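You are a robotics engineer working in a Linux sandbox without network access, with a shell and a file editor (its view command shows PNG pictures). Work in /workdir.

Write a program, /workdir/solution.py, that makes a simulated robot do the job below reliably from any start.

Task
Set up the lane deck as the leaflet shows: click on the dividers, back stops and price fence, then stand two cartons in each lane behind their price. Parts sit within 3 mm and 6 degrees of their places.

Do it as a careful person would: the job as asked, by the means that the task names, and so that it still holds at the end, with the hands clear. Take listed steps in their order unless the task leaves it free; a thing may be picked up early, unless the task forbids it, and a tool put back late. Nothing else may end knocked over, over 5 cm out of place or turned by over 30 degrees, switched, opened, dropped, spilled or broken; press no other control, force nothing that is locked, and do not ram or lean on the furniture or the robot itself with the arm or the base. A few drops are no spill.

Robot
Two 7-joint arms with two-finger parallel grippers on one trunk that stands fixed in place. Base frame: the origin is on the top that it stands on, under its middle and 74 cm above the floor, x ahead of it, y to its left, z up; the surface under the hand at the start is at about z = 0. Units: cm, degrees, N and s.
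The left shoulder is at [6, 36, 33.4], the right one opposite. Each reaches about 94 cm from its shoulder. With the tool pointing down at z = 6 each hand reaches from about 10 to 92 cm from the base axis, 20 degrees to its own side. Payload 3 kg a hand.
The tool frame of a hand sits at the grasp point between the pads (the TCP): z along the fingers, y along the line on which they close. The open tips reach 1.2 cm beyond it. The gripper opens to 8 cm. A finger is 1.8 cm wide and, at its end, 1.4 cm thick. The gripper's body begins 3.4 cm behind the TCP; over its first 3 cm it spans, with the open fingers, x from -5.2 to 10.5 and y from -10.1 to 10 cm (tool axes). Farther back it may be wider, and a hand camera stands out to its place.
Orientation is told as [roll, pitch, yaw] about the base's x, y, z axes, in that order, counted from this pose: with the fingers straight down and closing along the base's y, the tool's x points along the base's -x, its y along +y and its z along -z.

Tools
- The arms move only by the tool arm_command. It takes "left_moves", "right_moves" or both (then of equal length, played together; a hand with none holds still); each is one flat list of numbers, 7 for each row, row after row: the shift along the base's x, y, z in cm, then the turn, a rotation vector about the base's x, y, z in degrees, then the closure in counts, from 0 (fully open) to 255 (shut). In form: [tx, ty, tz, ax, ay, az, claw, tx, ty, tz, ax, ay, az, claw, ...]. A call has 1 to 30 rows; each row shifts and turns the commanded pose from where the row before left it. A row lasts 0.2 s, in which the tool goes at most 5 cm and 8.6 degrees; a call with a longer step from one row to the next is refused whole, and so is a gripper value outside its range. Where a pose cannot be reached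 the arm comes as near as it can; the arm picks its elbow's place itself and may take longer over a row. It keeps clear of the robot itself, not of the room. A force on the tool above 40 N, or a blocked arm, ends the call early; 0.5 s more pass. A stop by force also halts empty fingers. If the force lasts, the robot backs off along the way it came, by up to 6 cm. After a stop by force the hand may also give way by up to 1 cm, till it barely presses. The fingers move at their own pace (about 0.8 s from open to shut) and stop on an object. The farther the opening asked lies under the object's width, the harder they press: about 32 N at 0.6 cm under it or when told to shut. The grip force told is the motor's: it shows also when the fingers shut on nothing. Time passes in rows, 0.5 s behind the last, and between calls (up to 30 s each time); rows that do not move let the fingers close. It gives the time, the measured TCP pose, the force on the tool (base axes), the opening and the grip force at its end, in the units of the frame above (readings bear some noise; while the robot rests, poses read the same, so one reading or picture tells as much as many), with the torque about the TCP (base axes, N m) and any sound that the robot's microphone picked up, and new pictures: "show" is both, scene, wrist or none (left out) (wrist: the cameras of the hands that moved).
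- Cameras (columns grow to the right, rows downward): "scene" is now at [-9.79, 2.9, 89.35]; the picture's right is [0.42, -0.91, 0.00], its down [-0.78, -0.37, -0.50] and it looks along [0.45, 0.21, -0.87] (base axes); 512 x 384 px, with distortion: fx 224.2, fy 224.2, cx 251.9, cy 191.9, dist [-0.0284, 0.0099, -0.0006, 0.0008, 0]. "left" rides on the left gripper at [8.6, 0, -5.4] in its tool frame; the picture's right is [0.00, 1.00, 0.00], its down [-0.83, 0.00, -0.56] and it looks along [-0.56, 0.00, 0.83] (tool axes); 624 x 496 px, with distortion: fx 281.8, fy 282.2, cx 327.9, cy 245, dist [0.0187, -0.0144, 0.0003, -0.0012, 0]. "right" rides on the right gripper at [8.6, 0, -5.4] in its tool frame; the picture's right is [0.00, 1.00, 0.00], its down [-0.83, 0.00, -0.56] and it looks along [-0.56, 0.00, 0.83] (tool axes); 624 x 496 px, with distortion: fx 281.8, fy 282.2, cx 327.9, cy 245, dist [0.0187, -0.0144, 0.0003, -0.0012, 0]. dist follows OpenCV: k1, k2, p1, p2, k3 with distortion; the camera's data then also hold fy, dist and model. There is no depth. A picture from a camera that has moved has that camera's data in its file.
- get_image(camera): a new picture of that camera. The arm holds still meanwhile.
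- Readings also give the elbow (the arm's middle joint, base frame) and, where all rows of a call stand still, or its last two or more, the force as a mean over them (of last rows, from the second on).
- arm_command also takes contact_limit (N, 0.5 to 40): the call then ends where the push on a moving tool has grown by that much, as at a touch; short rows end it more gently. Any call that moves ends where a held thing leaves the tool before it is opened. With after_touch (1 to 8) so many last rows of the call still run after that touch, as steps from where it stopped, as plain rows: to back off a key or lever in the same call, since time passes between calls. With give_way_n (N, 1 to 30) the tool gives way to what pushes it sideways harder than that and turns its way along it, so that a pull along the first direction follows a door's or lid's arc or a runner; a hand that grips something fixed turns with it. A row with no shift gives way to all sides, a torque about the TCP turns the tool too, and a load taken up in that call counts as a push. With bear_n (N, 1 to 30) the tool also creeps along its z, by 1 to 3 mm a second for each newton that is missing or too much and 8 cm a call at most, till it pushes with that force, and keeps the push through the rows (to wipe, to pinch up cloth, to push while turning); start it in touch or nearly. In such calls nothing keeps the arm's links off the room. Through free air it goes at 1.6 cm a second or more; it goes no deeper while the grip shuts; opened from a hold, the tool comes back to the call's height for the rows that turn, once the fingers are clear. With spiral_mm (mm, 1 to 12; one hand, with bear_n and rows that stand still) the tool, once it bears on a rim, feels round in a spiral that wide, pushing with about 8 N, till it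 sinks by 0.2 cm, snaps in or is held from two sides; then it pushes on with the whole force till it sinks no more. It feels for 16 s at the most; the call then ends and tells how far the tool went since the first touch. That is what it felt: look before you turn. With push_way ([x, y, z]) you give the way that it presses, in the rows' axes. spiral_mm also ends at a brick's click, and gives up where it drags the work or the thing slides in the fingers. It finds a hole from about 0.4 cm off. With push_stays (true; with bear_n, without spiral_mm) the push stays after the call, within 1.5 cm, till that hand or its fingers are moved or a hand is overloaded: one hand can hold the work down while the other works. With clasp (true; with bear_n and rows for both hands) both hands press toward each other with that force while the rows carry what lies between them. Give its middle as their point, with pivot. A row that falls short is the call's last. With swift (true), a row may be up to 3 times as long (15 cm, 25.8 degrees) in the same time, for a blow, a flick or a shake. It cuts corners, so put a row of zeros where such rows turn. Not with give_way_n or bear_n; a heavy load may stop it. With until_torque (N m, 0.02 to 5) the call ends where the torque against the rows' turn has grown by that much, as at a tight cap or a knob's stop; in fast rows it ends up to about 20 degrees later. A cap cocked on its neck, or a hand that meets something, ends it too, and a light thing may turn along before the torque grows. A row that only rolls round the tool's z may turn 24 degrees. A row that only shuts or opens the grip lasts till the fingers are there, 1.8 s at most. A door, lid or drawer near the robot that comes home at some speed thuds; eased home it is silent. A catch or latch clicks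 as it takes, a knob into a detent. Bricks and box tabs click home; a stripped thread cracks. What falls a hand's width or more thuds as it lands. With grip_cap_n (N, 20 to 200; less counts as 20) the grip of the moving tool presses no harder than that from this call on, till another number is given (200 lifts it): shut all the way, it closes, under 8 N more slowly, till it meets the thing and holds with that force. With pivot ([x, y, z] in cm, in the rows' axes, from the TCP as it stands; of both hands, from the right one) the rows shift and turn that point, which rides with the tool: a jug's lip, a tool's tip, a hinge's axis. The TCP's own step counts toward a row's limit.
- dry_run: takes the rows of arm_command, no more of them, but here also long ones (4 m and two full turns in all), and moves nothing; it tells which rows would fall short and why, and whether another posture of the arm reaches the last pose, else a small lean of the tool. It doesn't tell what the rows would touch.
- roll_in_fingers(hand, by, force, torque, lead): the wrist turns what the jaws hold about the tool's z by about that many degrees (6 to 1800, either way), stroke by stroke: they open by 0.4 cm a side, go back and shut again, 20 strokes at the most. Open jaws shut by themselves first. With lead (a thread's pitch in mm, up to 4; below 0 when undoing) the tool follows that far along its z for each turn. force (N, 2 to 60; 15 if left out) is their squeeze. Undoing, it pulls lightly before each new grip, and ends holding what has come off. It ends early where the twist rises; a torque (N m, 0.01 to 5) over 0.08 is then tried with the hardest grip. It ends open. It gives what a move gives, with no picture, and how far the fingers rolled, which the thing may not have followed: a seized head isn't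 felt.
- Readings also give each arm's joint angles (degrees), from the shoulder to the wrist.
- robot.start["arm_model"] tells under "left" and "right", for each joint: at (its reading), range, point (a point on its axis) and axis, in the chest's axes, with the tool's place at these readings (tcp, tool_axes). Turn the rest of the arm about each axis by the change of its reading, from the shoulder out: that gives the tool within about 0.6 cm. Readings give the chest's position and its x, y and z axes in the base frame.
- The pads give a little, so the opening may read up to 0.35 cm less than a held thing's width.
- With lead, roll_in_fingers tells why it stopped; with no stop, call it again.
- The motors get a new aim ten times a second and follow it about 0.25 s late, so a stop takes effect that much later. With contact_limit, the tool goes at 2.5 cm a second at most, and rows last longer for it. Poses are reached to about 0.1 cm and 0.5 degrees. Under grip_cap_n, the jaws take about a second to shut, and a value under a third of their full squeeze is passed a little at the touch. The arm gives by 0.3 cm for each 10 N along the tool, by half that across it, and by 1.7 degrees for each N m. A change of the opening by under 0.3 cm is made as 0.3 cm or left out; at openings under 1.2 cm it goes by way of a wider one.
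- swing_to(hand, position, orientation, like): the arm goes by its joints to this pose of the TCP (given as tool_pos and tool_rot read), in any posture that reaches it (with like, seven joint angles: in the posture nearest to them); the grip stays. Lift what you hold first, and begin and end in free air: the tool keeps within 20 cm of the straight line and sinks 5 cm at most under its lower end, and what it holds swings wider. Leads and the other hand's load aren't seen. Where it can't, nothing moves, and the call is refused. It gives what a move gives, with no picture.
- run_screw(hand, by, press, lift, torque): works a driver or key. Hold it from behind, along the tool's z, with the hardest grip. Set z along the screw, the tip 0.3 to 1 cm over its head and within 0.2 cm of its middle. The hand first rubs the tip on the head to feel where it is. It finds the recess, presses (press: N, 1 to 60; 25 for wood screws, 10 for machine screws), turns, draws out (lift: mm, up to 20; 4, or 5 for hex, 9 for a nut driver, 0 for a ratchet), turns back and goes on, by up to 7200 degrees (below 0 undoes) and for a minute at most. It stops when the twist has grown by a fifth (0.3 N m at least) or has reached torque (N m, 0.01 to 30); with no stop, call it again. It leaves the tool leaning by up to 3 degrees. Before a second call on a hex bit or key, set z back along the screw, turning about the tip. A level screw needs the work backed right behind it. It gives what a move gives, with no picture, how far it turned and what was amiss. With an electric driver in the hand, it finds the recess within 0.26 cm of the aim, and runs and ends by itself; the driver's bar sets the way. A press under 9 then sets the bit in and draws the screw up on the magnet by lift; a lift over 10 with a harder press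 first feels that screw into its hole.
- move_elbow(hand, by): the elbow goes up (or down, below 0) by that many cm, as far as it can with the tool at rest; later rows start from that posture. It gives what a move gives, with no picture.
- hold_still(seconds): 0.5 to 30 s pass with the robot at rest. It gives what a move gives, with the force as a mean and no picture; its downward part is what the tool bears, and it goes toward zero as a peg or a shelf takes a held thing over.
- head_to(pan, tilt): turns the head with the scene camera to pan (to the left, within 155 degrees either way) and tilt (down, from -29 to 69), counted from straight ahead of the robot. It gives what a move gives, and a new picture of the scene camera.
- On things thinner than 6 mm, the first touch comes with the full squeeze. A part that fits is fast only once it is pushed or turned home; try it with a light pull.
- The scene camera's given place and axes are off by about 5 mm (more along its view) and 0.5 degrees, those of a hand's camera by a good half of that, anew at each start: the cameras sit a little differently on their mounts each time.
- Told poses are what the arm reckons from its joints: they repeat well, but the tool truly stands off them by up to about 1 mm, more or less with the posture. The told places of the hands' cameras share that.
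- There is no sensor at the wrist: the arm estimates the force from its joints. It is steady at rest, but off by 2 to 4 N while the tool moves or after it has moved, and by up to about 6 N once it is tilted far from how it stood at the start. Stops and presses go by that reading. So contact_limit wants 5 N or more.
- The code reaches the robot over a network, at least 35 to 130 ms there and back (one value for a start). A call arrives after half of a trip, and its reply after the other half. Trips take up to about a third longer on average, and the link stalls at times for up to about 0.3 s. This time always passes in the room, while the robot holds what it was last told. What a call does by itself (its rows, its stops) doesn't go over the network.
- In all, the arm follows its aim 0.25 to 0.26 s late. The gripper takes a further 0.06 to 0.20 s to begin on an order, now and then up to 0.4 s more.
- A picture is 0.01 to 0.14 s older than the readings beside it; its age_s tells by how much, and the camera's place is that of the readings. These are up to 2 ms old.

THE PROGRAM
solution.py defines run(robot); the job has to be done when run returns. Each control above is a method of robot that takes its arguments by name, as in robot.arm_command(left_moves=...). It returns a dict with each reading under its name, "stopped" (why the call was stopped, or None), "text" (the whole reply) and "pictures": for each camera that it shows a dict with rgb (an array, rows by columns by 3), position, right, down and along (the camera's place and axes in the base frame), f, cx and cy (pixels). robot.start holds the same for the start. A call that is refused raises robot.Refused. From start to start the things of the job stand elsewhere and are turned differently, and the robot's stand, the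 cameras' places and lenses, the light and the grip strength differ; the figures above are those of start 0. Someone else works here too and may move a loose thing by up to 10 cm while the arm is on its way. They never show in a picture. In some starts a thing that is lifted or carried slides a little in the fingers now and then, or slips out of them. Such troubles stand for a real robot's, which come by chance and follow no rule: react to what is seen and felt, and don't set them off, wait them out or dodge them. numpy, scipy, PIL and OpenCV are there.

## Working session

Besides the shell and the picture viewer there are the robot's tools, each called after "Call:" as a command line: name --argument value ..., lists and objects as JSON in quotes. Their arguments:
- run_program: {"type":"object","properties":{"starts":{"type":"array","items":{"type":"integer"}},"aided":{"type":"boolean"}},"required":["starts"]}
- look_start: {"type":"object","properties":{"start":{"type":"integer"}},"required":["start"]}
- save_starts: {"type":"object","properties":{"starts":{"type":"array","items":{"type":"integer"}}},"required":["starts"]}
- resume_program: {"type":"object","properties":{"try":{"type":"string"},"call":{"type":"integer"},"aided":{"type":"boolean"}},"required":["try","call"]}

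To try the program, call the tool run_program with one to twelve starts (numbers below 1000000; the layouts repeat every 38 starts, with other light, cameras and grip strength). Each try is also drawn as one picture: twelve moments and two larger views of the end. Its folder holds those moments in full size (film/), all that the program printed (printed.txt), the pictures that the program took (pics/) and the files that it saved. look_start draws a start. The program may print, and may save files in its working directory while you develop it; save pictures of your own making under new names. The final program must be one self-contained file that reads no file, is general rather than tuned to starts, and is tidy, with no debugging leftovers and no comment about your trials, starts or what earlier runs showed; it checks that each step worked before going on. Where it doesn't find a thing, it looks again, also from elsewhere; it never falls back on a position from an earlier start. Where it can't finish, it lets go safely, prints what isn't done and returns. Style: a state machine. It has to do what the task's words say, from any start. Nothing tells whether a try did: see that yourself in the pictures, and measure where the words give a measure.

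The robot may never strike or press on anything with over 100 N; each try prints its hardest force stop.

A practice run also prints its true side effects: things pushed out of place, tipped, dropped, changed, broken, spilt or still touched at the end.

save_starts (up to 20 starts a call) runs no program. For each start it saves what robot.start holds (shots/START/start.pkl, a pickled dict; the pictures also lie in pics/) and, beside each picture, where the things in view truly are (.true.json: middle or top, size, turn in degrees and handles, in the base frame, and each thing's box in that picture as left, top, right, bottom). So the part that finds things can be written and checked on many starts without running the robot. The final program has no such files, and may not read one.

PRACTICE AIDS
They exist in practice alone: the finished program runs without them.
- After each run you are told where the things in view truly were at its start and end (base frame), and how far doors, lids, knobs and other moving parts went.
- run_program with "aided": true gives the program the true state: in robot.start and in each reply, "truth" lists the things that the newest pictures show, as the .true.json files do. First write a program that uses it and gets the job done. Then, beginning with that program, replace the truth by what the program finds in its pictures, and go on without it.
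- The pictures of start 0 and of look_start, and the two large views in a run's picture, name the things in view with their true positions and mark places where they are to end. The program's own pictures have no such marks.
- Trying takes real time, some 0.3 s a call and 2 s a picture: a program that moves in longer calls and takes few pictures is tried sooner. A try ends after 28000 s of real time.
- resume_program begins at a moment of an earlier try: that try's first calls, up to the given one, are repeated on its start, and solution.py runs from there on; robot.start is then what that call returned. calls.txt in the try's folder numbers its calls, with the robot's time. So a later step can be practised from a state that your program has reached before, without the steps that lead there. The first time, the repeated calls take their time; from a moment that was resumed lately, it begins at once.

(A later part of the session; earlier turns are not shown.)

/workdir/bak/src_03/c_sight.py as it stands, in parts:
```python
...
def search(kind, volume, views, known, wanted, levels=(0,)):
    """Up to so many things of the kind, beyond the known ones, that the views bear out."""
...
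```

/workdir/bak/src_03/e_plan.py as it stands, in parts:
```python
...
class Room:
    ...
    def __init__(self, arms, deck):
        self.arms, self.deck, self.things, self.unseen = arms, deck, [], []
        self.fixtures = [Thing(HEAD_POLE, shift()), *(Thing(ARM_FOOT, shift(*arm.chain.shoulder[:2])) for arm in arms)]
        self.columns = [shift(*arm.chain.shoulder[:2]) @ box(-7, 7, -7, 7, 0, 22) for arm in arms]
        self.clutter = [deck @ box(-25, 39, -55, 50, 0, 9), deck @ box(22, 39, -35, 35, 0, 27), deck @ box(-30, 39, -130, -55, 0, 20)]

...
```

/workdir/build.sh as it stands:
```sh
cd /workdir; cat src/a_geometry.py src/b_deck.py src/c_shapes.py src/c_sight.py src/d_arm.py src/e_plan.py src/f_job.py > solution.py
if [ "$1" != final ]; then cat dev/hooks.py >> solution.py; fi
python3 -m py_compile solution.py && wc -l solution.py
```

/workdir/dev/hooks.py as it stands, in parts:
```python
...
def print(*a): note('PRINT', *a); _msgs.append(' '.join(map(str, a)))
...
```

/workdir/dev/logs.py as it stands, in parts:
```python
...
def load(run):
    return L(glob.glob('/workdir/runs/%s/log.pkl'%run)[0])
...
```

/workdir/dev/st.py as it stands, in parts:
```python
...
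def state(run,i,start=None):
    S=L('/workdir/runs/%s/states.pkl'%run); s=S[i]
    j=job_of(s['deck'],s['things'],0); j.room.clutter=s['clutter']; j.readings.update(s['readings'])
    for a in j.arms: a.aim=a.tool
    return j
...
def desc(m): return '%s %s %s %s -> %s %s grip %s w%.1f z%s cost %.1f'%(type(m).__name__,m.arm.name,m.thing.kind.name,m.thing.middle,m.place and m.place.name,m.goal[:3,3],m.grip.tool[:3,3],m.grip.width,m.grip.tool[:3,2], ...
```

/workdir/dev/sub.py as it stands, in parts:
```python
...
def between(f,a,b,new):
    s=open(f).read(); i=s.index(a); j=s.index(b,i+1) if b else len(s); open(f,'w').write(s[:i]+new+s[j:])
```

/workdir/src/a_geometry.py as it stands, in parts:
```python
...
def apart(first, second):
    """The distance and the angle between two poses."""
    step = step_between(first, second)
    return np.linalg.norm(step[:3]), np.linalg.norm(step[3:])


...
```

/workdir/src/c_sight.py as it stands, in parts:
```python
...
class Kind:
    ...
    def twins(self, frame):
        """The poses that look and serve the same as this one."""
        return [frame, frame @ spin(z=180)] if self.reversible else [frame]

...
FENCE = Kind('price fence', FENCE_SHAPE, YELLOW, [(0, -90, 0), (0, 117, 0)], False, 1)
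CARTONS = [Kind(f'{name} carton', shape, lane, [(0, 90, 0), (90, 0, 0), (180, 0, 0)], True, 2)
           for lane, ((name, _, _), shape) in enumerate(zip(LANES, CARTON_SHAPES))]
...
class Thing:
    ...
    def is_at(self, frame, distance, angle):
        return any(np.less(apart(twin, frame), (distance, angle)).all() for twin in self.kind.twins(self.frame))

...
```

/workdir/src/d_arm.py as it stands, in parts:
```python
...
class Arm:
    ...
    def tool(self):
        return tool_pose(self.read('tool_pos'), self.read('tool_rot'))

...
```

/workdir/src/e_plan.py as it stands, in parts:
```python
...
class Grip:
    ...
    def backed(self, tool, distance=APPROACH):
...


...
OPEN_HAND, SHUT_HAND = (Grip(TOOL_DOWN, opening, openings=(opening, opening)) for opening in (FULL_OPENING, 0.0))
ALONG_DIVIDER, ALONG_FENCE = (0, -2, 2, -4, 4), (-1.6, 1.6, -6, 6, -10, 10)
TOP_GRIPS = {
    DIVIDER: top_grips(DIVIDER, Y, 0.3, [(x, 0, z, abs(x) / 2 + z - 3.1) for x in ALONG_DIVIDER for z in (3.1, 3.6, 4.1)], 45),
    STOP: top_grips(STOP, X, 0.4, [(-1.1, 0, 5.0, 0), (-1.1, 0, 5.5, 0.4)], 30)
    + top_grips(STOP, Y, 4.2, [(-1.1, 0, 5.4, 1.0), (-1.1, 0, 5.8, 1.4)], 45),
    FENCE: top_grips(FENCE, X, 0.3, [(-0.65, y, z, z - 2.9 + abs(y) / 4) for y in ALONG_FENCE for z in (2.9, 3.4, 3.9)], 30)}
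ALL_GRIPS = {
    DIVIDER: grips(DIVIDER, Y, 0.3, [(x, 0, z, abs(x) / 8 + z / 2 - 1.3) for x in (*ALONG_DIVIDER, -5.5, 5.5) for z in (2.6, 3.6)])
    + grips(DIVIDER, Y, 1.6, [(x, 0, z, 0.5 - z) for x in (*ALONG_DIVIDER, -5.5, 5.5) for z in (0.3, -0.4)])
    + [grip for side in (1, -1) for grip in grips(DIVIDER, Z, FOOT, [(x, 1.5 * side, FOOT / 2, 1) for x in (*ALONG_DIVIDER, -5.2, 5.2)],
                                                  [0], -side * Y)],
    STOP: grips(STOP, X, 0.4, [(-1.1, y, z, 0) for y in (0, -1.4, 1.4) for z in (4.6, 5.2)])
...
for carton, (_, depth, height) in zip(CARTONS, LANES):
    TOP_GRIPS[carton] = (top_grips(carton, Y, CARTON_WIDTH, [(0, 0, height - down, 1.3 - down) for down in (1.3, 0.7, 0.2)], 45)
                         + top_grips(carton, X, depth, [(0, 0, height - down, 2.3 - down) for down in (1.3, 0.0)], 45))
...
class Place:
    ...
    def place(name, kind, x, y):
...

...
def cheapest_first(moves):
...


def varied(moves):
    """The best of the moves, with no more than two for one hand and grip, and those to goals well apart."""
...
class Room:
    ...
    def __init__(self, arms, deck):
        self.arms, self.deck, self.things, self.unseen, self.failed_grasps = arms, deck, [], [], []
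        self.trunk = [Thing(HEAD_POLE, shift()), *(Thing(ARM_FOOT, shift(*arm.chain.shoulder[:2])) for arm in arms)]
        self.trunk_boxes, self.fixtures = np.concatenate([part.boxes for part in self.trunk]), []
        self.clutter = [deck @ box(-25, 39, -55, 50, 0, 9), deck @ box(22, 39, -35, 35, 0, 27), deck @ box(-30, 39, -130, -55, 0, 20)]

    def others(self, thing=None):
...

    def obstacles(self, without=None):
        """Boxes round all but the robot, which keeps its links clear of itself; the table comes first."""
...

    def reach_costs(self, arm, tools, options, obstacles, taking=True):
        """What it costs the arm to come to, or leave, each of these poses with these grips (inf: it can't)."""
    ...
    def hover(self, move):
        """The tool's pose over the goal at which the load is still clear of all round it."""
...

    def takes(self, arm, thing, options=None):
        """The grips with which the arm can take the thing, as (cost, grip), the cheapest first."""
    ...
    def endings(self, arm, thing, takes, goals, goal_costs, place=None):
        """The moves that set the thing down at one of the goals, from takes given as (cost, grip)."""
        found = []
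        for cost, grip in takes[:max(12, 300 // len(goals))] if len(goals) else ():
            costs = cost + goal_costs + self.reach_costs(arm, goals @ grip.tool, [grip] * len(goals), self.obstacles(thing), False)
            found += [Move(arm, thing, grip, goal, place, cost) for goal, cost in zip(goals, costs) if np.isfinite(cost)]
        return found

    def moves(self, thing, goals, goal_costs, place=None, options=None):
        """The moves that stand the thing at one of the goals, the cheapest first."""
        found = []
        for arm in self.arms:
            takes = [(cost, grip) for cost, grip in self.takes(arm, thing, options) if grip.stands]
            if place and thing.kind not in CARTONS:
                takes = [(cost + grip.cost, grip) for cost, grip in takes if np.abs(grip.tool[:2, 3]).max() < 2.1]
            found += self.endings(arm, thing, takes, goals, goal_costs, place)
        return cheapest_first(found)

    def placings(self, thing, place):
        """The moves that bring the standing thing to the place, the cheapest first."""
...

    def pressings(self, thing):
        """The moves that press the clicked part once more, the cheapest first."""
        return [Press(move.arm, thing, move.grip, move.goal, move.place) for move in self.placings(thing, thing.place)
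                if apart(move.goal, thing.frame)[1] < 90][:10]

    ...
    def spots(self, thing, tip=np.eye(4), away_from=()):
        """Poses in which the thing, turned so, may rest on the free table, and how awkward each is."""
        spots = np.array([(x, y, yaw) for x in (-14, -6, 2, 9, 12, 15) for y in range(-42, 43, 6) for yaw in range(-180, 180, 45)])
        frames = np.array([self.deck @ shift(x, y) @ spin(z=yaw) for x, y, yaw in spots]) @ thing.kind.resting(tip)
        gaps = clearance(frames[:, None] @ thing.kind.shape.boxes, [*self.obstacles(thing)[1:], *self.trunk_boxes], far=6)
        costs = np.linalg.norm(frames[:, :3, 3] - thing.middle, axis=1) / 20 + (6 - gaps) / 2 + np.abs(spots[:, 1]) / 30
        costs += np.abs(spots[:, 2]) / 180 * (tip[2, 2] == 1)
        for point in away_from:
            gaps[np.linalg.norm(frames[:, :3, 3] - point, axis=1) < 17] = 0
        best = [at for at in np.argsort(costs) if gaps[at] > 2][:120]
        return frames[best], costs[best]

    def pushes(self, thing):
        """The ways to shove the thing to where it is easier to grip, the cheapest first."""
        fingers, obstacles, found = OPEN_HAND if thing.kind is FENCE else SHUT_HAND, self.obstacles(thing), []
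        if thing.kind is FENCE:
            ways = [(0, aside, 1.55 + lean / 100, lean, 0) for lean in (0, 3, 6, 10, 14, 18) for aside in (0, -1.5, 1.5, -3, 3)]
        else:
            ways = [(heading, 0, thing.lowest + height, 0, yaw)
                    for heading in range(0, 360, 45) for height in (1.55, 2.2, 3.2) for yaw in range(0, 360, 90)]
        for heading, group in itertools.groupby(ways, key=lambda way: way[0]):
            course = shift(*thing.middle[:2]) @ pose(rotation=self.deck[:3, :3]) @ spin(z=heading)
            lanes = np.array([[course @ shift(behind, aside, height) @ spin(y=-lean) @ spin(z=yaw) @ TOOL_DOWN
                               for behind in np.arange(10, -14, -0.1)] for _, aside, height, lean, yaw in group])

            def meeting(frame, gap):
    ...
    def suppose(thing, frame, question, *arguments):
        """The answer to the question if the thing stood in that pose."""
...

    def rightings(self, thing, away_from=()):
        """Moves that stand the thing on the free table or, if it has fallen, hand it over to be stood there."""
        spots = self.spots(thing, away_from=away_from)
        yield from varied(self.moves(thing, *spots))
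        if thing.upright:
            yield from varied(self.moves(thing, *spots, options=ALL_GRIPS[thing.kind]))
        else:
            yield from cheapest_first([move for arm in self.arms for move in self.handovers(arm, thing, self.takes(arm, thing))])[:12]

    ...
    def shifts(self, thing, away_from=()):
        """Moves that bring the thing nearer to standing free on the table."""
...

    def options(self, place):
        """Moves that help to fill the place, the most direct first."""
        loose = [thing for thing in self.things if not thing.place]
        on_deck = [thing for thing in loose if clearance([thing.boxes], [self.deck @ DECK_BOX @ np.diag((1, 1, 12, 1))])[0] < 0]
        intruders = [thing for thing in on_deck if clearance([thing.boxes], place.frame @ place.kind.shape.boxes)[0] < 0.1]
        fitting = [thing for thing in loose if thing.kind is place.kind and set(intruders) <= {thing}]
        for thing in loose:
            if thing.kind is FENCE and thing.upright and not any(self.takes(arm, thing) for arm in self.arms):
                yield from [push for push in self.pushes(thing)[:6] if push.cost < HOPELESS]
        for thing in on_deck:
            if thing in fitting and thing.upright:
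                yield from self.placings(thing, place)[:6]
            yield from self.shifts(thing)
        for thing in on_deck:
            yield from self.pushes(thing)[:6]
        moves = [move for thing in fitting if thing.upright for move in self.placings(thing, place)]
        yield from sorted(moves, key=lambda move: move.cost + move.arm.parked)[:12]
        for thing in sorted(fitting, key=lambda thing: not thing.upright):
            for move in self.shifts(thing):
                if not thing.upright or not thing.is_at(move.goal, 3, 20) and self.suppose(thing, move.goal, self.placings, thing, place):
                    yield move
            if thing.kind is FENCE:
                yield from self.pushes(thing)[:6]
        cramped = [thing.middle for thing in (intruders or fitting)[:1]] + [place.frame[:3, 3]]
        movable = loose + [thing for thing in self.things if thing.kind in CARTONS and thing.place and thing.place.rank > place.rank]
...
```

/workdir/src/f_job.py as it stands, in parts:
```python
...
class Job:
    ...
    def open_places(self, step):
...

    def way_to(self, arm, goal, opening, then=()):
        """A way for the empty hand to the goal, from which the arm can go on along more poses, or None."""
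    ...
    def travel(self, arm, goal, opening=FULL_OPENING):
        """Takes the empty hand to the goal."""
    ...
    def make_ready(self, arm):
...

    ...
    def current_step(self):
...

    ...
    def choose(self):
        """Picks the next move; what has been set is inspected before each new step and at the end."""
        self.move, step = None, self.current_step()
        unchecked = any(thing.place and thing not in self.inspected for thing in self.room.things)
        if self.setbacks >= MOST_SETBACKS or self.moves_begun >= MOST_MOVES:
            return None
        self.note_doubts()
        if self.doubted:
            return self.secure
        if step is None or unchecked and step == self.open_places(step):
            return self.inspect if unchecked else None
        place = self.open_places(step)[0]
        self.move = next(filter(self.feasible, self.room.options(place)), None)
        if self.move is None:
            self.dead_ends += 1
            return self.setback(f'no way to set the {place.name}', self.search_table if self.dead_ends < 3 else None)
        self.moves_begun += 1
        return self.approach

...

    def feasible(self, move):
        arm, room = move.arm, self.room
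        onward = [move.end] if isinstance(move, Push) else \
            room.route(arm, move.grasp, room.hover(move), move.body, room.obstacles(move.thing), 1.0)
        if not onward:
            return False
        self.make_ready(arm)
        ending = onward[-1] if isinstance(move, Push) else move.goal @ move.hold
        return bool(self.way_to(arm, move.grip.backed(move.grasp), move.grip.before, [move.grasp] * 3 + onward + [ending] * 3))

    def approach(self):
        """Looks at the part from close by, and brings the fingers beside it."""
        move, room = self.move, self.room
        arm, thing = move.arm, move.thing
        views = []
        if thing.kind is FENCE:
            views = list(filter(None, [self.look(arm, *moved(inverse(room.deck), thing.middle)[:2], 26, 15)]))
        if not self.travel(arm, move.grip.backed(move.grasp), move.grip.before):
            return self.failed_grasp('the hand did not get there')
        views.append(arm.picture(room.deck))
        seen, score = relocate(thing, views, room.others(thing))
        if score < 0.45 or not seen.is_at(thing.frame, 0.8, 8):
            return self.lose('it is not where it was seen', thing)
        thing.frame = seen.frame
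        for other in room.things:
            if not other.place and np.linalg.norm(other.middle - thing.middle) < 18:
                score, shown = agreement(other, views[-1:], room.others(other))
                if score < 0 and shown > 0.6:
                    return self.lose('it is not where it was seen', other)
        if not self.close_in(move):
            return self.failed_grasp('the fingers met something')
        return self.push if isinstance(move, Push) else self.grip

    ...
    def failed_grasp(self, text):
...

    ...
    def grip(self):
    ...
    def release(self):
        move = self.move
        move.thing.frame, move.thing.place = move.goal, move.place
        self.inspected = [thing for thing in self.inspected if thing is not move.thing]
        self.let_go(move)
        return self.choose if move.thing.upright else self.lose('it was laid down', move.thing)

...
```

```bash
cd /workdir && sh build.sh && cat > tmp/q16.py <<'E'
import pickle,numpy as np,collections,re
np.set_printoptions(suppress=True,precision=2)
out=pickle.load(open('runs/027_start8/exp.pkl','rb')); d=collections.OrderedDict()
for q1,name,g,T,n,text in out:
    k='%s y%.1f z%s x%s'%(name[:10],g[1,3],T[:3,2].round(2)+0,T[:3,0].round(1)+0)
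    m=re.search(r'row (\d+): ([^;]*); short by ([\d.]+) cm and ([\d.]+)',text)
    d.setdefault(k,[]).append('ok' if 'every row' in text else '%d/%d %s %s'%(int(m[1]),n,m[2][-9:],m[3]) if m else text[:30])
for k,v in d.items(): print('%-60s'%k,' | '.join('%-20s'%x for x in v))
E
python3 tmp/q16.py
```

```text
2154 solution.py
fence y1.6 z[ 0.   -0.26 -0.97] x[ 0.   1.  -0.3]            19/26 other arm 1.9  | 19/26 other arm 1.9  | 19/26 other arm 1.9  | 19/26 other arm 1.9  | 19/26 other arm 1.9 
fence y1.6 z[ 0.   -0.26 -0.97] x[ 0.  -1.   0.3]            18/25 other arm 2.8  | 18/25 other arm 2.8  | 18/25 other arm 2.8  | 18/25 other arm 2.8  | 18/25 other arm 2.8 
fence y1.6 z[ 0.  0. -1.] x[0. 1. 0.]                        21/26 ot's body 0.9  | 21/26 ot's body 0.9  | 21/26 ot's body 0.9  | 21/26 ot's body 0.9  | 21/26 ot's body 0.9 
fence y1.6 z[ 0.  0. -1.] x[ 0. -1.  0.]                     19/25 other arm 0.9  | 19/25 other arm 0.9  | 19/25 other arm 0.9  | 19/25 other arm 0.9  | 19/25 other arm 0.9 
fence y1.6 z[ 0.    0.26 -0.97] x[0.  1.  0.3]               21/26 ot's body 0.5  | 21/26 ot's body 0.5  | 21/26 ot's body 0.5  | 21/26 ot's body 0.5  | 21/26 ot's body 0.5 
fence y1.6 z[ 0.    0.26 -0.97] x[ 0.  -1.  -0.3]            20/25 ot's body 0.5  | 20/25 ot's body 0.5  | 20/25 ot's body 0.5  | 20/25 ot's body 0.5  | 20/25 ot's body 0.5 
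fence y-1.6 z[ 0.   -0.26 -0.97] x[ 0.   1.  -0.3]           20/26 other arm 2.8  | 20/26 other arm 2.8  | 20/26 other arm 2.8  | 20/26 other arm 2.8  | 20/26 other arm 2.8 
fence y-1.6 z[ 0.   -0.26 -0.97] x[ 0.  -1.   0.3]           19/25 other arm 3.6  | 19/25 other arm 3.6  | 19/25 other arm 3.6  | 19/25 other arm 3.6  | 19/25 other arm 3.6 
fence y-1.6 z[ 0.  0. -1.] x[0. 1. 0.]                       22/26 ot's body 1.5  | 22/26 ot's body 1.5  | 22/26 ot's body 1.5  | 22/26 ot's body 1.5  | 22/26 ot's body 1.5 
fence y-1.6 z[ 0.  0. -1.] x[ 0. -1.  0.]                    ok                   | ok                   | ok                   | ok                   | ok                  
fence y-1.6 z[ 0.    0.26 -0.97] x[0.  1.  0.3]              ok                   | ok                   | ok                   | ok                   | ok                  
fence y-1.6 z[ 0.    0.26 -0.97] x[ 0.  -1.  -0.3]           ok                   | ok                   | ok                   | ok                   | ok                  
fence y-3.5 z[ 0.   -0.26 -0.97] x[ 0.   1.  -0.3]           20/26 other arm 1.8  | 20/26 other arm 1.8  | 20/26 other arm 1.8  | 20/26 other arm 1.8  | 20/26 other arm 1.8 
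fence y-3.5 z[ 0.   -0.26 -0.97] x[ 0.  -1.   0.3]           18/24 other arm 3.6  | 18/24 other arm 3.6  | 18/24 other arm 3.6  | 18/24 other arm 3.6  | 18/24 other arm 3.6 
fence y-3.5 z[ 0.  0. -1.] x[0. 1. 0.]                       ok                   | ok                   | ok                   | ok                   | ok                  
fence y-3.5 z[ 0.  0. -1.] x[ 0. -1.  0.]                    ok                   | ok                   | ok                   | ok                   | ok                  
fence y-3.5 z[ 0.    0.26 -0.97] x[0.  1.  0.3]              ok                   | ok                   | ok                   | ok                   | ok                  
fence y-3.5 z[ 0.    0.26 -0.97] x[ 0.  -1.  -0.3]           ok                   | ok                   | ok                   | ok                   | ok                  
fence y-6.0 z[ 0.   -0.26 -0.97] x[ 0.   1.  -0.3]           ok                   | ok                   | ok                   | ok                   | ok                  
fence y-6.0 z[ 0.   -0.26 -0.97] x[ 0.  -1.   0.3]           ok                   | ok                   | ok                   | ok                   | ok                  
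fence y-6.0 z[ 0.  0. -1.] x[0. 1. 0.]                       ok                   | ok                   | ok                   | ok                   | ok                  
fence y-6.0 z[ 0.  0. -1.] x[ 0. -1.  0.]                    ok                   | ok                   | ok                   | ok                   | ok                  
fence y-6.0 z[ 0.    0.26 -0.97] x[0.  1.  0.3]              ok                   | ok                   | ok                   | ok                   | ok                  
fence y-6.0 z[ 0.    0.26 -0.97] x[ 0.  -1.  -0.3]           ok                   | ok                   | ok                   | ok                   | ok                  
front air  y0.0 z[ 0.26  0.   -0.97] x[-1.   0.  -0.3]       18/25 other arm 0.6  | 18/25 other arm 0.6  | 18/25 other arm 0.6  | 18/25 other arm 0.6  | 18/25 other arm 0.6 
front air  y0.0 z[ 0.26  0.   -0.97] x[1.  0.  0.3]          19/26 other arm 2.8  | 19/26 other arm 2.8  | 19/26 other arm 2.8  | 19/26 other arm 2.8  | 19/26 other arm 2.8 
front air  y0.0 z[ 0.  0. -1.] x[-1.  0.  0.]                19/25 other arm 3.7  | 19/25 other arm 3.7  | 19/25 other arm 3.7  | 19/25 other arm 3.7  | 19/25 other arm 3.7 
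front air  y0.0 z[ 0.  0. -1.] x[1. 0. 0.]                   20/26 other arm 2.0  | 20/26 other arm 2.0  | 20/26 other arm 2.0  | 20/26 other arm 2.0  | 20/26 other arm 2.0 
front air  y0.0 z[-0.26  0.   -0.97] x[-1.   0.   0.3]       ok                   | ok                   | ok                   | ok                   | ok                  
front air  y0.0 z[-0.26  0.   -0.97] x[ 1.   0.  -0.3]       ok                   | ok                   | ok                   | ok                   | ok                  
front rose y0.0 z[ 0.26  0.   -0.97] x[-1.   0.  -0.3]       17/26 other arm 0.6  | 17/26 other arm 0.5  | 17/26 other arm 0.5  | 17/26 other arm 0.5  | 17/26 other arm 0.5 
front rose y0.0 z[ 0.26  0.   -0.97] x[1.  0.  0.3]          18/26 other arm 2.1  | 18/26 other arm 2.1  | 18/26 other arm 2.1  | 18/26 other arm 2.1  | 18/26 other arm 2.1 
front rose y0.0 z[ 0.  0. -1.] x[-1.  0.  0.]                18/26 other arm 2.5  | 18/26 other arm 2.5  | 18/26 other arm 2.5  | 18/26 other arm 2.5  | 18/26 other arm 2.5 
front rose y0.0 z[ 0.  0. -1.] x[1. 0. 0.]                   18/26 other arm 1.1  | 18/26 other arm 1.1  | 18/26 other arm 1.1  | 18/26 other arm 1.1  | 18/26 other arm 1.1 
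front rose y0.0 z[-0.26  0.   -0.97] x[-1.   0.   0.3]       19/26 other arm 0.9  | 19/26 other arm 0.9  | 19/26 other arm 0.9  | 19/26 other arm 0.9  | 19/26 other arm 0.9 
front rose y0.0 z[-0.26  0.   -0.97] x[ 1.   0.  -0.3]       20/26 stretched 3.1  | 20/26 stretched 3.1  | 20/26 stretched 3.1  | 20/26 stretched 3.1  | 20/26 stretched 3.1 
```

```bash
cd /workdir && cat > tmp/q17.py <<'E'
from dev.st import *
import sys
j=state('026_start9',11); r=j.room
f=[t for t in r.things if t.kind is FENCE][0]; pl=j.open_places(j.current_step())[0]
for t in r.others():
    if not t.place: print(t.kind.name,t.middle,'%.0f'%np.degrees(np.arctan2(t.frame[1,0],t.frame[0,0])))
for a in j.arms: print(a.name,[(round(float(c),1),g.tool[1:3,3],g.tool[1,2].round(2)) for c,g in r.takes(a,f)][:8])
for m in r.placings(f,pl)[:8]: print(desc(m))
S,c=r.spots(f); print(len(S),[(s[:2,3],round(np.degrees(np.arctan2(s[1,0],s[0,0])))) for s in S[:20]])
for m in r.rightings(f): print(desc(m), '%.0f'%np.degrees(np.arctan2(m.goal[1,0],m.goal[0,0])), len(r.suppose(f,m.goal,r.placings,f,pl)))
E
python3 tmp/q17.py | cut -c1-420 | head -40
```

```text
rose soap carton [39.54 -5.28  4.25] 112
rose soap carton [46.87 14.59  4.25] 179
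air freshener carton [15.08 -4.79  3.9 ] 10
air freshener carton [20.65  6.36  3.9 ] 16
flush block carton [39.4   6.49  3.5 ] 2
flush block carton [46.15  5.59  3.5 ] 157
moth ball carton [32.95  0.8   3.7 ] 90
moth ball carton [32.01  7.39  3.7 ] -11
price fence [47.58 36.11  1.7 ] -165
leaflet [64.53 27.73 13.25] -1
head's pole [ 0.   0.  42.5] 0
arm's foot [ 2.16 36.01  7.  ] 0
arm's foot [  2.18 -35.99   7.  ] 0
deck [32.43 30.89  0.7 ] 0
left [(2.6, array([-10. ,   2.9]), np.float64(0.0)), (2.6, array([-10. ,   2.9]), np.float64(0.0)), (2.9, array([-6. ,  2.9]), np.float64(0.5)), (3.0, array([-10. ,   3.4]), np.float64(0.0)), (3.0, array([-10. ,   3.4]), np.float64(0.0)), (3.0, array([-6. ,  2.9]), np.float64(0.26)), (3.0, array([-6. ,  2.9]), np.float64(0.26)), (3.0, array([-6. ,  3.4]), np.float64(0.26))]
right []
120 [(array([48.37, 42.9 ]), 0), (array([48.38, 36.9 ]), 0), (array([48.37, 48.9 ]), 0), (array([45.38, 36.9 ]), 0), (array([45.37, 42.9 ]), 0), (array([48.37, 54.9 ]), 0), (array([48.37, 42.9 ]), -180), (array([45.37, 48.9 ]), 0), (array([19.38, 30.89]), 0), (array([48.37, 60.9 ]), 0), (array([19.38, 36.89]), 0), (array([48.38, 36.9 ]), -180), (array([48.37, 48.9 ]), -180), (array([45.38, 36.9 ]), -180), (array([48.
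Move left price fence [47.58 36.11  1.7 ] -> None [48.37 42.9   0.  ] grip [ -0.65 -10.     2.9 ] w0.3 z[ 0.  0. -1.] cost 4.8 -180 0
Move left price fence [47.58 36.11  1.7 ] -> None [48.37 42.9   0.  ] grip [ -0.65 -10.     2.9 ] w0.3 z[ 0.  0. -1.] cost 4.8 -180 0
Move left price fence [47.58 36.11  1.7 ] -> None [48.37 42.9   0.  ] grip [ -0.65 -10.     3.4 ] w0.3 z[ 0.  0. -1.] cost 5.3 -180 0
Move left price fence [47.58 36.11  1.7 ] -> None [48.37 42.9   0.  ] grip [ -0.65 -10.     3.4 ] w0.3 z[ 0.  0. -1.] cost 5.3 -180 0
Move left price fence [47.58 36.11  1.7 ] -> None [48.37 60.9   0.  ] grip [ -0.65 -10.     2.9 ] w0.3 z[ 0.  0. -1.] cost 5.3 -90 0
Move left price fence [47.58 36.11  1.7 ] -> None [42.37 60.89  0.  ] grip [ -0.65 -10.     2.9 ] w0.3 z[ 0.  0. -1.] cost 5.4 90 0
Move left price fence [47.58 36.11  1.7 ] -> None [45.37 48.9   0.  ] grip [-0.65 -6.    2.9 ] w0.3 z[ 0.    0.26 -0.97] cost 5.4 0 0
Move left price fence [47.58 36.11  1.7 ] -> None [45.37 48.9   0.  ] grip [-0.65 -6.    3.4 ] w0.3 z[ 0.    0.26 -0.97] cost 5.4 0 0
Move left price fence [47.58 36.11  1.7 ] -> None [45.37 48.9   0.  ] grip [-0.65 -6.    3.9 ] w0.3 z[ 0.    0.26 -0.97] cost 5.5 0 0
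Move left price fence [47.58 36.11  1.7 ] -> None [48.37 48.9   0.  ] grip [-0.65 -6.    2.9 ] w0.3 z[ 0.    0.5  -0.87] cost 5.7 -180 0
Move left price fence [47.58 36.11  1.7 ] -> None [48.37 60.9   0.  ] grip [-0.65 -6.    2.9 ] w0.3 z[ 0.    0.26 -0.97] cost 5.7 0 0
Move left price fence [47.58 36.11  1.7 ] -> None [48.37 60.9   0.  ] grip [-0.65 -6.    3.4 ] w0.3 z[ 0.    0.26 -0.97] cost 5.7 0 0
Move left price fence [47.58 36.11  1.7 ] -> None [42.37 60.89  0.  ] grip [-0.65 -6.    2.9 ] w0.3 z[ 0.    0.5  -0.87] cost 5.7 90 0
Move left price fence [47.58 36.11  1.7 ] -> None [48.37 48.9   0.  ] grip [-0.65 -6.    2.9 ] w0.3 z[ 0.    0.26 -0.97] cost 5.7 -180 0
Move left price fence [47.58 36.11  1.7 ] -> None [48.37 48.9   0.  ] grip [-0.65 -6.    3.4 ] w0.3 z[ 0.    0.26 -0.97] cost 5.7 -180 0
Move left price fence [47.58 36.11  1.7 ] -> None [48.37 60.9   0.  ] grip [ -0.65 -10.     3.4 ] w0.3 z[ 0.  0. -1.] cost 5.7 -90 0
Move left price fence [47.58 36.11  1.7 ] -> None [42.37 60.89  0.  ] grip [ -0.65 -10.     3.4 ] w0.3 z[ 0.  0. -1.] cost 5.8 90 0
Move left price fence [47.58 36.11  1.7 ] -> None [48.37 60.9   0.  ] grip [-0.65 -6.    3.9 ] w0.3 z[ 0.    0.26 -0.97] cost 5.8 0 0
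Move left price fence [47.58 36.11  1.7 ] -> None [48.37 48.9   0.  ] grip [-0.65 -6.    3.9 ] w0.3 z[ 0.    0.26 -0.97] cost 5.9 -180 0
Move left price fence [47.58 36.11  1.7 ] -> None [48.37 48.9   0.  ] grip [-0.65 -6.    3.4 ] w0.3 z[ 0.    0.5  -0.87] cost 5.9 -180 0
Move left price fence [47.58 36.11  1.7 ] -> None [42.37 60.89  0.  ] grip [-0.65 -6.    3.4 ] w0.3 z[ 0.    0.5  -0.87] cost 6.0 90 0
Move left price fence [47.58 36.11  1.7 ] -> None [48.37 60.9   0.  ] grip [-0.65 -6.    2.9 ] w0.3 z[ 0.    0.26 -0.97] cost 6.0 -90 0
Move left price fence [47.58 36.11  1.7 ] -> None [48.37 60.9   0.  ] grip [-0.65 -6.    3.4 ] w0.3 z[ 0.    0.26 -0.97] cost 6.0 -90 0
```

```bash
cd /workdir && cat > tmp/e3.py <<'E'
from dev.sub import *
sub(P,'(0, -2, 2, -4, 4), (-1.6, 1.6, -6, 6, -10, 10)','(0, -2, 2, -4, 4), (-1.6, 1.6, -3.6, 3.6, -6, 6, -10, 10)')
sub(P,'for down in (1.3, 0.7, 0.2)], 45)','for down in (1.3, 0.7, 0.2, -0.1)], 45)')
between(P,'''    def moves(self, thing, goals''','''    def pressings(self''','''    def moves(self, thing, goals, goal_costs, options=None):
        """The moves that stand the thing at one of the goals."""
        return [move for arm in self.arms for move in self.endings(
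            arm, thing, [(cost, grip) for cost, grip in self.takes(arm, thing, options) if grip.stands], goals, goal_costs)]

    def placings(self, thing, place, from_anywhere=False):
        """The moves that bring the standing thing to the place, the cheapest first; what clicks is held over its studs."""
        goals, found = np.array(place.kind.twins(place.frame)), []
        costs = np.array([apart(thing.frame, goal)[1] / 120 for goal in goals]) + apart(thing.frame, place.frame)[0] / 15
        for arm in self.arms:
            takes = [(grip.cost, grip) for grip in TOP_GRIPS[thing.kind]] if from_anywhere else self.takes(arm, thing)
            if thing.kind not in CARTONS:
                takes = [(cost + grip.cost, grip) for cost, grip in takes if (np.abs(grip.tool[:2, 3]) < (2.1, 3.7)).all()]
            found += self.endings(arm, thing, takes, goals, costs, place)
        return cheapest_first(found)

    def stagings(self, thing, place, can_end):
        """Moves that stand the thing on the table where it can be taken with a grip that also suits its place."""
        frames, costs = self.spots(thing)
        onward = np.full(len(frames), np.inf)
        for last in itertools.islice(filter(can_end, self.placings(thing, place, True)[:40]), 12) if len(frames) else ():
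            taking = self.reach_costs(last.arm, frames @ last.grip.tool, [last.grip] * len(frames), self.obstacles(thing))
            onward = np.minimum(onward, last.cost + taking)
        costs += onward
        best = [at for at in np.argsort(costs) if np.isfinite(costs[at]) and not thing.is_at(frames[at], 2, 10)][:25]
        for options in (TOP_GRIPS, ALL_GRIPS):
            yield from varied(self.moves(thing, frames[best], costs[best], options[thing.kind]))

''')
sub(P,'takes[:max(12, 300 // len(goals))]','takes[:1500 // len(goals)]')
sub(P,'''self.moves(thing, *spots, options=ALL_GRIPS[thing.kind])''','''self.moves(thing, *spots, ALL_GRIPS[thing.kind])''')
sub(P,'''    def options(self, place):''','''    def options(self, place, can_end):''')
between(P,'''        yield from sorted(moves, key=lambda move: move.cost + move.arm.parked)[:12]''','''            if thing.kind is FENCE:
                yield from self.pushes(thing)[:6]
        cramped''','''        yield from sorted(moves, key=lambda move: move.cost + move.arm.parked)[:40]
        for thing in sorted(fitting, key=lambda thing: not thing.upright):
            yield from self.stagings(thing, place, can_end) if thing.upright else self.shifts(thing)
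''')
sub(P,'''self.unseen, self.failed_grasps = arms, deck, [], [], []
''','''self.unseen = arms, deck, [], []
        self.failed_grasps, self.used_spots = [], []
''')
sub(P,'''        for point in away_from:
''','''        for point in self.used_spots:
            costs += 3 * (np.linalg.norm(frames[:, :3, 3] - point, axis=1) < 2)
        for point in away_from:
''')
sub(J,'self.room.options(place)','self.room.options(place, self.can_end)')
sub(J,'''    def feasible(self, move):''','''    def can_end(self, move):
        self.make_ready(move.arm)
        return bool(self.way_to(move.arm, self.room.hover(move), move.grip.after, [move.goal @ move.hold] * 3))

    def feasible(self, move):''')
sub(J,'''        if not self.travel(arm, move.grip.backed(move.grasp), move.grip.before):
            return self.failed_grasp('the hand did not get there')''','''        beside = move.grip.backed(move.grasp), move.grip.before
        if not (self.travel(arm, *beside) or self.travel(arm, arm.ready) and self.travel(arm, *beside)):
            return self.failed_grasp('the hand did not get there')''')
sub(J,'''        self.inspected = [thing for thing in self.inspected if thing is not move.thing]
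''','''        self.room.used_spots.append(move.goal[:3, 3])
        self.inspected = [thing for thing in self.inspected if thing is not move.thing]
''')
E
python3 tmp/e3.py && sh build.sh && cat > tmp/q17.py <<'E'
from dev.st import *
import sys
def ok(m):
    T=m.goal@m.hold
    if m.thing.kind is FENCE: return m.arm.name=='right' and (m.grip.tool[1,3]<-1 and T[1,2]>0.2 or m.grip.tool[1,3]<-3 and T[1,2]>-0.1)
    return m.arm.name=='left'
for run,i in (('026_start9',11),('026_start9',12),('026_start8',11),('026_start8',28)):
    j=state(run,i); r=j.room; pl=j.open_places(j.current_step())[0]; print(run,i,pl.name)
    t=time.time(); n=0
    for m in r.options(pl,ok):
        if m.place and not ok(m): continue
        print('  ',desc(m),'%.0f'%np.degrees(np.arctan2(m.goal[1,0],m.goal[0,0])),j.feasible(m),'%.1fs'%(time.time()-t)); n+=1
        if n>3: break
E
python3 tmp/q17.py | cut -c1-220
```

```text
2173 solution.py
026_start9 11 price fence
   Move left price fence [47.58 36.11  1.7 ] -> None [45.38 36.9   0.  ] grip [ -0.65 -10.     3.9 ] w0.3 z[ 0.  0. -1.] cost 20.9 0 True 5.0s
   Move left price fence [47.58 36.11  1.7 ] -> None [45.38 36.9   0.  ] grip [-0.65 -6.    3.9 ] w0.3 z[ 0.  0. -1.] cost 21.3 0 True 5.4s
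   Move left price fence [47.58 36.11  1.7 ] -> None [45.38 36.9   0.  ] grip [-0.65 -6.    3.9 ] w0.3 z[ 0.  0. -1.] cost 21.3 0 True 6.5s
   Push left price fence [47.58 36.11  1.7 ] -> None [45.08 36.11 -0.  ] grip [-3.98 -2.02  1.55] w8.0 z[ 0. -0. -1.] cost 3.5 -180 True 9.5s
026_start9 12 price fence
   Move left price fence [44.7  35.83  1.7 ] -> None [45.38 36.9   0.  ] grip [-0.65  3.6   2.9 ] w0.3 z[ 0.  0. -1.] cost 17.4 0 True 10.6s
   Move left price fence [44.7  35.83  1.7 ] -> None [45.38 36.9   0.  ] grip [-0.65  3.6   2.9 ] w0.3 z[ 0.  0. -1.] cost 17.6 0 True 11.8s
   Move left price fence [44.7  35.83  1.7 ] -> None [45.38 36.9   0.  ] grip [-0.65  3.6   3.4 ] w0.3 z[ 0.  0. -1.] cost 17.8 0 True 12.3s
   Move left price fence [44.7  35.83  1.7 ] -> None [45.38 36.9   0.  ] grip [-0.65  1.6   3.9 ] w0.3 z[ 0.   -0.26 -0.97] cost 17.9 0 True 13.1s
026_start8 11 price fence
   Move left price fence [47.76 30.96  1.7 ] -> None [48.34 30.88  0.  ] grip [-0.65  1.6   2.9 ] w0.3 z[ 0.  0. -1.] cost 13.4 -0 True 12.4s
   Move left price fence [47.76 30.96  1.7 ] -> None [48.34 30.88  0.  ] grip [-0.65  1.6   2.9 ] w0.3 z[ 0.  0. -1.] cost 13.4 -0 True 13.1s
   Move left price fence [47.76 30.96  1.7 ] -> None [48.34 30.88  0.  ] grip [-0.65  3.6   2.9 ] w0.3 z[ 0.  0. -1.] cost 13.4 -0 True 14.3s
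   Move left price fence [47.76 30.96  1.7 ] -> None [48.34 30.88  0.  ] grip [-0.65  3.6   2.9 ] w0.3 z[ 0.  0. -1.] cost 13.4 -0 True 14.8s
026_start8 28 front air freshener carton
   Push left air freshener carton [27.24 -5.07  3.9 ] -> None [27.24 -6.57  0.  ] grip [0.  8.5 3.2] w0.0 z[ 0.  0. -1.] cost 1.0 -0 True 10.5s
   Push left air freshener carton [27.24 -5.07  3.9 ] -> None [27.24 -6.57  0.  ] grip [0.  8.5 2.2] w0.0 z[ 0.  0. -1.] cost 1.0 -0 True 10.6s
   Push left air freshener carton [27.24 -5.07  3.9 ] -> None [27.23 -8.07  0.  ] grip [0.  8.5 3.2] w0.0 z[ 0.  0. -1.] cost 1.1 -0 True 10.7s
   Push left air freshener carton [27.24 -5.07  3.9 ] -> None [27.23 -8.07  0.  ] grip [0.  8.5 2.2] w0.0 z[ 0.  0. -1.] cost 1.2 -0 True 10.7s
```

```bash
cd /workdir && cat > tmp/q18.py <<'E'
from tmp.q15 import *
j=state('026_start8',28); r=j.room; pl=j.open_places(j.current_step())[0]; t=[t for t in r.things if not t.place and t.kind is pl.kind][0]
why(j,j.arms[0],t,pl.frame,[g for g in TOP_GRIPS[t.kind] if g.tool[2,3]>7.5 and g.width>5 and g.tool[0,2]<-0.3])
for m in r.placings(t,pl,True)[:8]: print(desc(m))
j=state('026_start8',34); r=j.room; pl=j.open_places(j.current_step())[0]; t=[t for t in r.things if not t.place and t.kind is pl.kind][0]
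for m in r.placings(t,pl,True)[:8]: print(desc(m))
E
python3 tmp/q18.py | cut -c1-200
```

```text
   l 5.5 [0.  0.  7.6] z [-0.5   0.   -0.87] x [-0.87  0.    0.5 ] -0.25 h2 rose soap carton:rear  [  2.  -4.   0. 167.   2.  47.   1.] [0.8 0.7 0.3] 3.00 l0 table [inf]
   l 5.5 [0.  0.  7.6] z [-0.5   0.   -0.87] x [ 0.87 -0.   -0.5 ] -0.25 h5 rose soap carton:rear  [   2.   -4.    0.  167.    2.   47. -179.] [0.8 0.7 0.3] 3.00 l0 table [inf]
   l 5.5 [0.  0.  7.6] z [-0.71  0.   -0.71] x [-0.71  0.    0.71] -0.68 h2 rose soap carton:rear  [  2.   6.   0. 157.   2.  62.   1.] [0. 0. 0.] 3.00 l0 table [inf]
   l 5.5 [0.  0.  7.6] z [-0.71  0.   -0.71] x [ 0.71 -0.   -0.71] -0.68 h5 rose soap carton:rear  [   2.    6.    0.  157.    2.   62. -179.] [0. 0. 0.] 3.00 l0 table [inf]
   l 5.5 [0.  0.  7.9] z [-0.5   0.   -0.87] x [-0.87  0.    0.5 ] -0.10 h2 rose soap carton:rear  [  2.  -5.   0. 167.   2.  48.   1.] [0.8 0.7 0.3] 3.00 l0 table [inf]
   l 5.5 [0.  0.  7.9] z [-0.5   0.   -0.87] x [ 0.87 -0.   -0.5 ] -0.10 h5 rose soap carton:rear  [   2.   -5.    0.  167.    2.   48. -179.] [0.8 0.7 0.3] 3.00 l0 table [inf]
   l 5.5 [0.  0.  7.9] z [-0.71  0.   -0.71] x [-0.71  0.    0.71] -0.46 h2 rose soap carton:rear  [  2.   5.   0. 157.   2.  63.   1.] [0. 0. 0.] 3.00 l0 table [inf]
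   l 5.5 [0.  0.  7.9] z [-0.71  0.   -0.71] x [ 0.71 -0.   -0.71] -0.46 h5 rose soap carton:rear  [   2.    5.    0.  157.    2.   63. -179.] [0. 0. 0.] 3.00 l0 table [inf]
Move right air freshener carton [27.24 -5.07  3.9 ] -> front air freshener carton [28.35 34.78  1.4 ] grip [0.  0.  7.9] w5.5 z[-0.26  0.   -0.97] cost 8.5
Move right air freshener carton [27.24 -5.07  3.9 ] -> front air freshener carton [28.35 34.78  1.4 ] grip [0.  0.  7.9] w5.5 z[-0.26  0.   -0.97] cost 9.4
Move right air freshener carton [27.24 -5.07  3.9 ] -> front air freshener carton [28.35 34.78  1.4 ] grip [0.  0.  7.6] w5.5 z[ 0.  0. -1.] cost 9.7
Move right air freshener carton [27.24 -5.07  3.9 ] -> front air freshener carton [28.35 34.78  1.4 ] grip [0.  0.  7.6] w5.5 z[ 0.  0. -1.] cost 9.7
Move right air freshener carton [27.24 -5.07  3.9 ] -> front air freshener carton [28.35 34.78  1.4 ] grip [0.  0.  7.9] w5.5 z[ 0.  0. -1.] cost 9.9
Move right air freshener carton [27.24 -5.07  3.9 ] -> front air freshener carton [28.35 34.78  1.4 ] grip [0.  0.  7.9] w5.5 z[ 0.  0. -1.] cost 9.9
Move right air freshener carton [27.24 -5.07  3.9 ] -> front air freshener carton [28.35 34.78  1.4 ] grip [0.  0.  7.9] w5.5 z[ 0.26  0.   -0.97] cost 10.0
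Move right air freshener carton [27.24 -5.07  3.9 ] -> front air freshener carton [28.35 34.78  1.4 ] grip [0.  0.  7.9] w5.5 z[ 0.26  0.   -0.97] cost 10.9
Move left rose soap carton [48.32 24.88  4.25] -> front rose soap carton [28.17 42.48  1.4 ] grip [0.  0.  8.6] w5.5 z[-0.5   0.   -0.87] cost 5.7
Move left rose soap carton [48.32 24.88  4.25] -> front rose soap carton [28.17 42.48  1.4 ] grip [0.  0.  8.6] w5.5 z[-0.5   0.   -0.87] cost 5.7
Move left rose soap carton [48.32 24.88  4.25] -> front rose soap carton [28.17 42.48  1.4 ] grip [0.  0.  8.6] w5.5 z[ 0.5   0.   -0.87] cost 7.2
Move left rose soap carton [48.32 24.88  4.25] -> front rose soap carton [28.17 42.48  1.4 ] grip [0.  0.  8.6] w5.5 z[ 0.5   0.   -0.87] cost 7.2
Move right rose soap carton [48.32 24.88  4.25] -> front rose soap carton [28.17 42.48  1.4 ] grip [0.  0.  8.6] w5.5 z[ 0.26  0.   -0.97] cost 16.2
Move right rose soap carton [48.32 24.88  4.25] -> front rose soap carton [28.17 42.48  1.4 ] grip [0.  0.  8.6] w5.5 z[ 0.26  0.   -0.97] cost 16.2
Move right rose soap carton [48.32 24.88  4.25] -> front rose soap carton [28.17 42.48  1.4 ] grip [0.  0.  8.3] w5.5 z[ 0.26  0.   -0.97] cost 16.4
Move right rose soap carton [48.32 24.88  4.25] -> front rose soap carton [28.17 42.48  1.4 ] grip [0.  0.  8.3] w5.5 z[ 0.26  0.   -0.97] cost 16.4
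```

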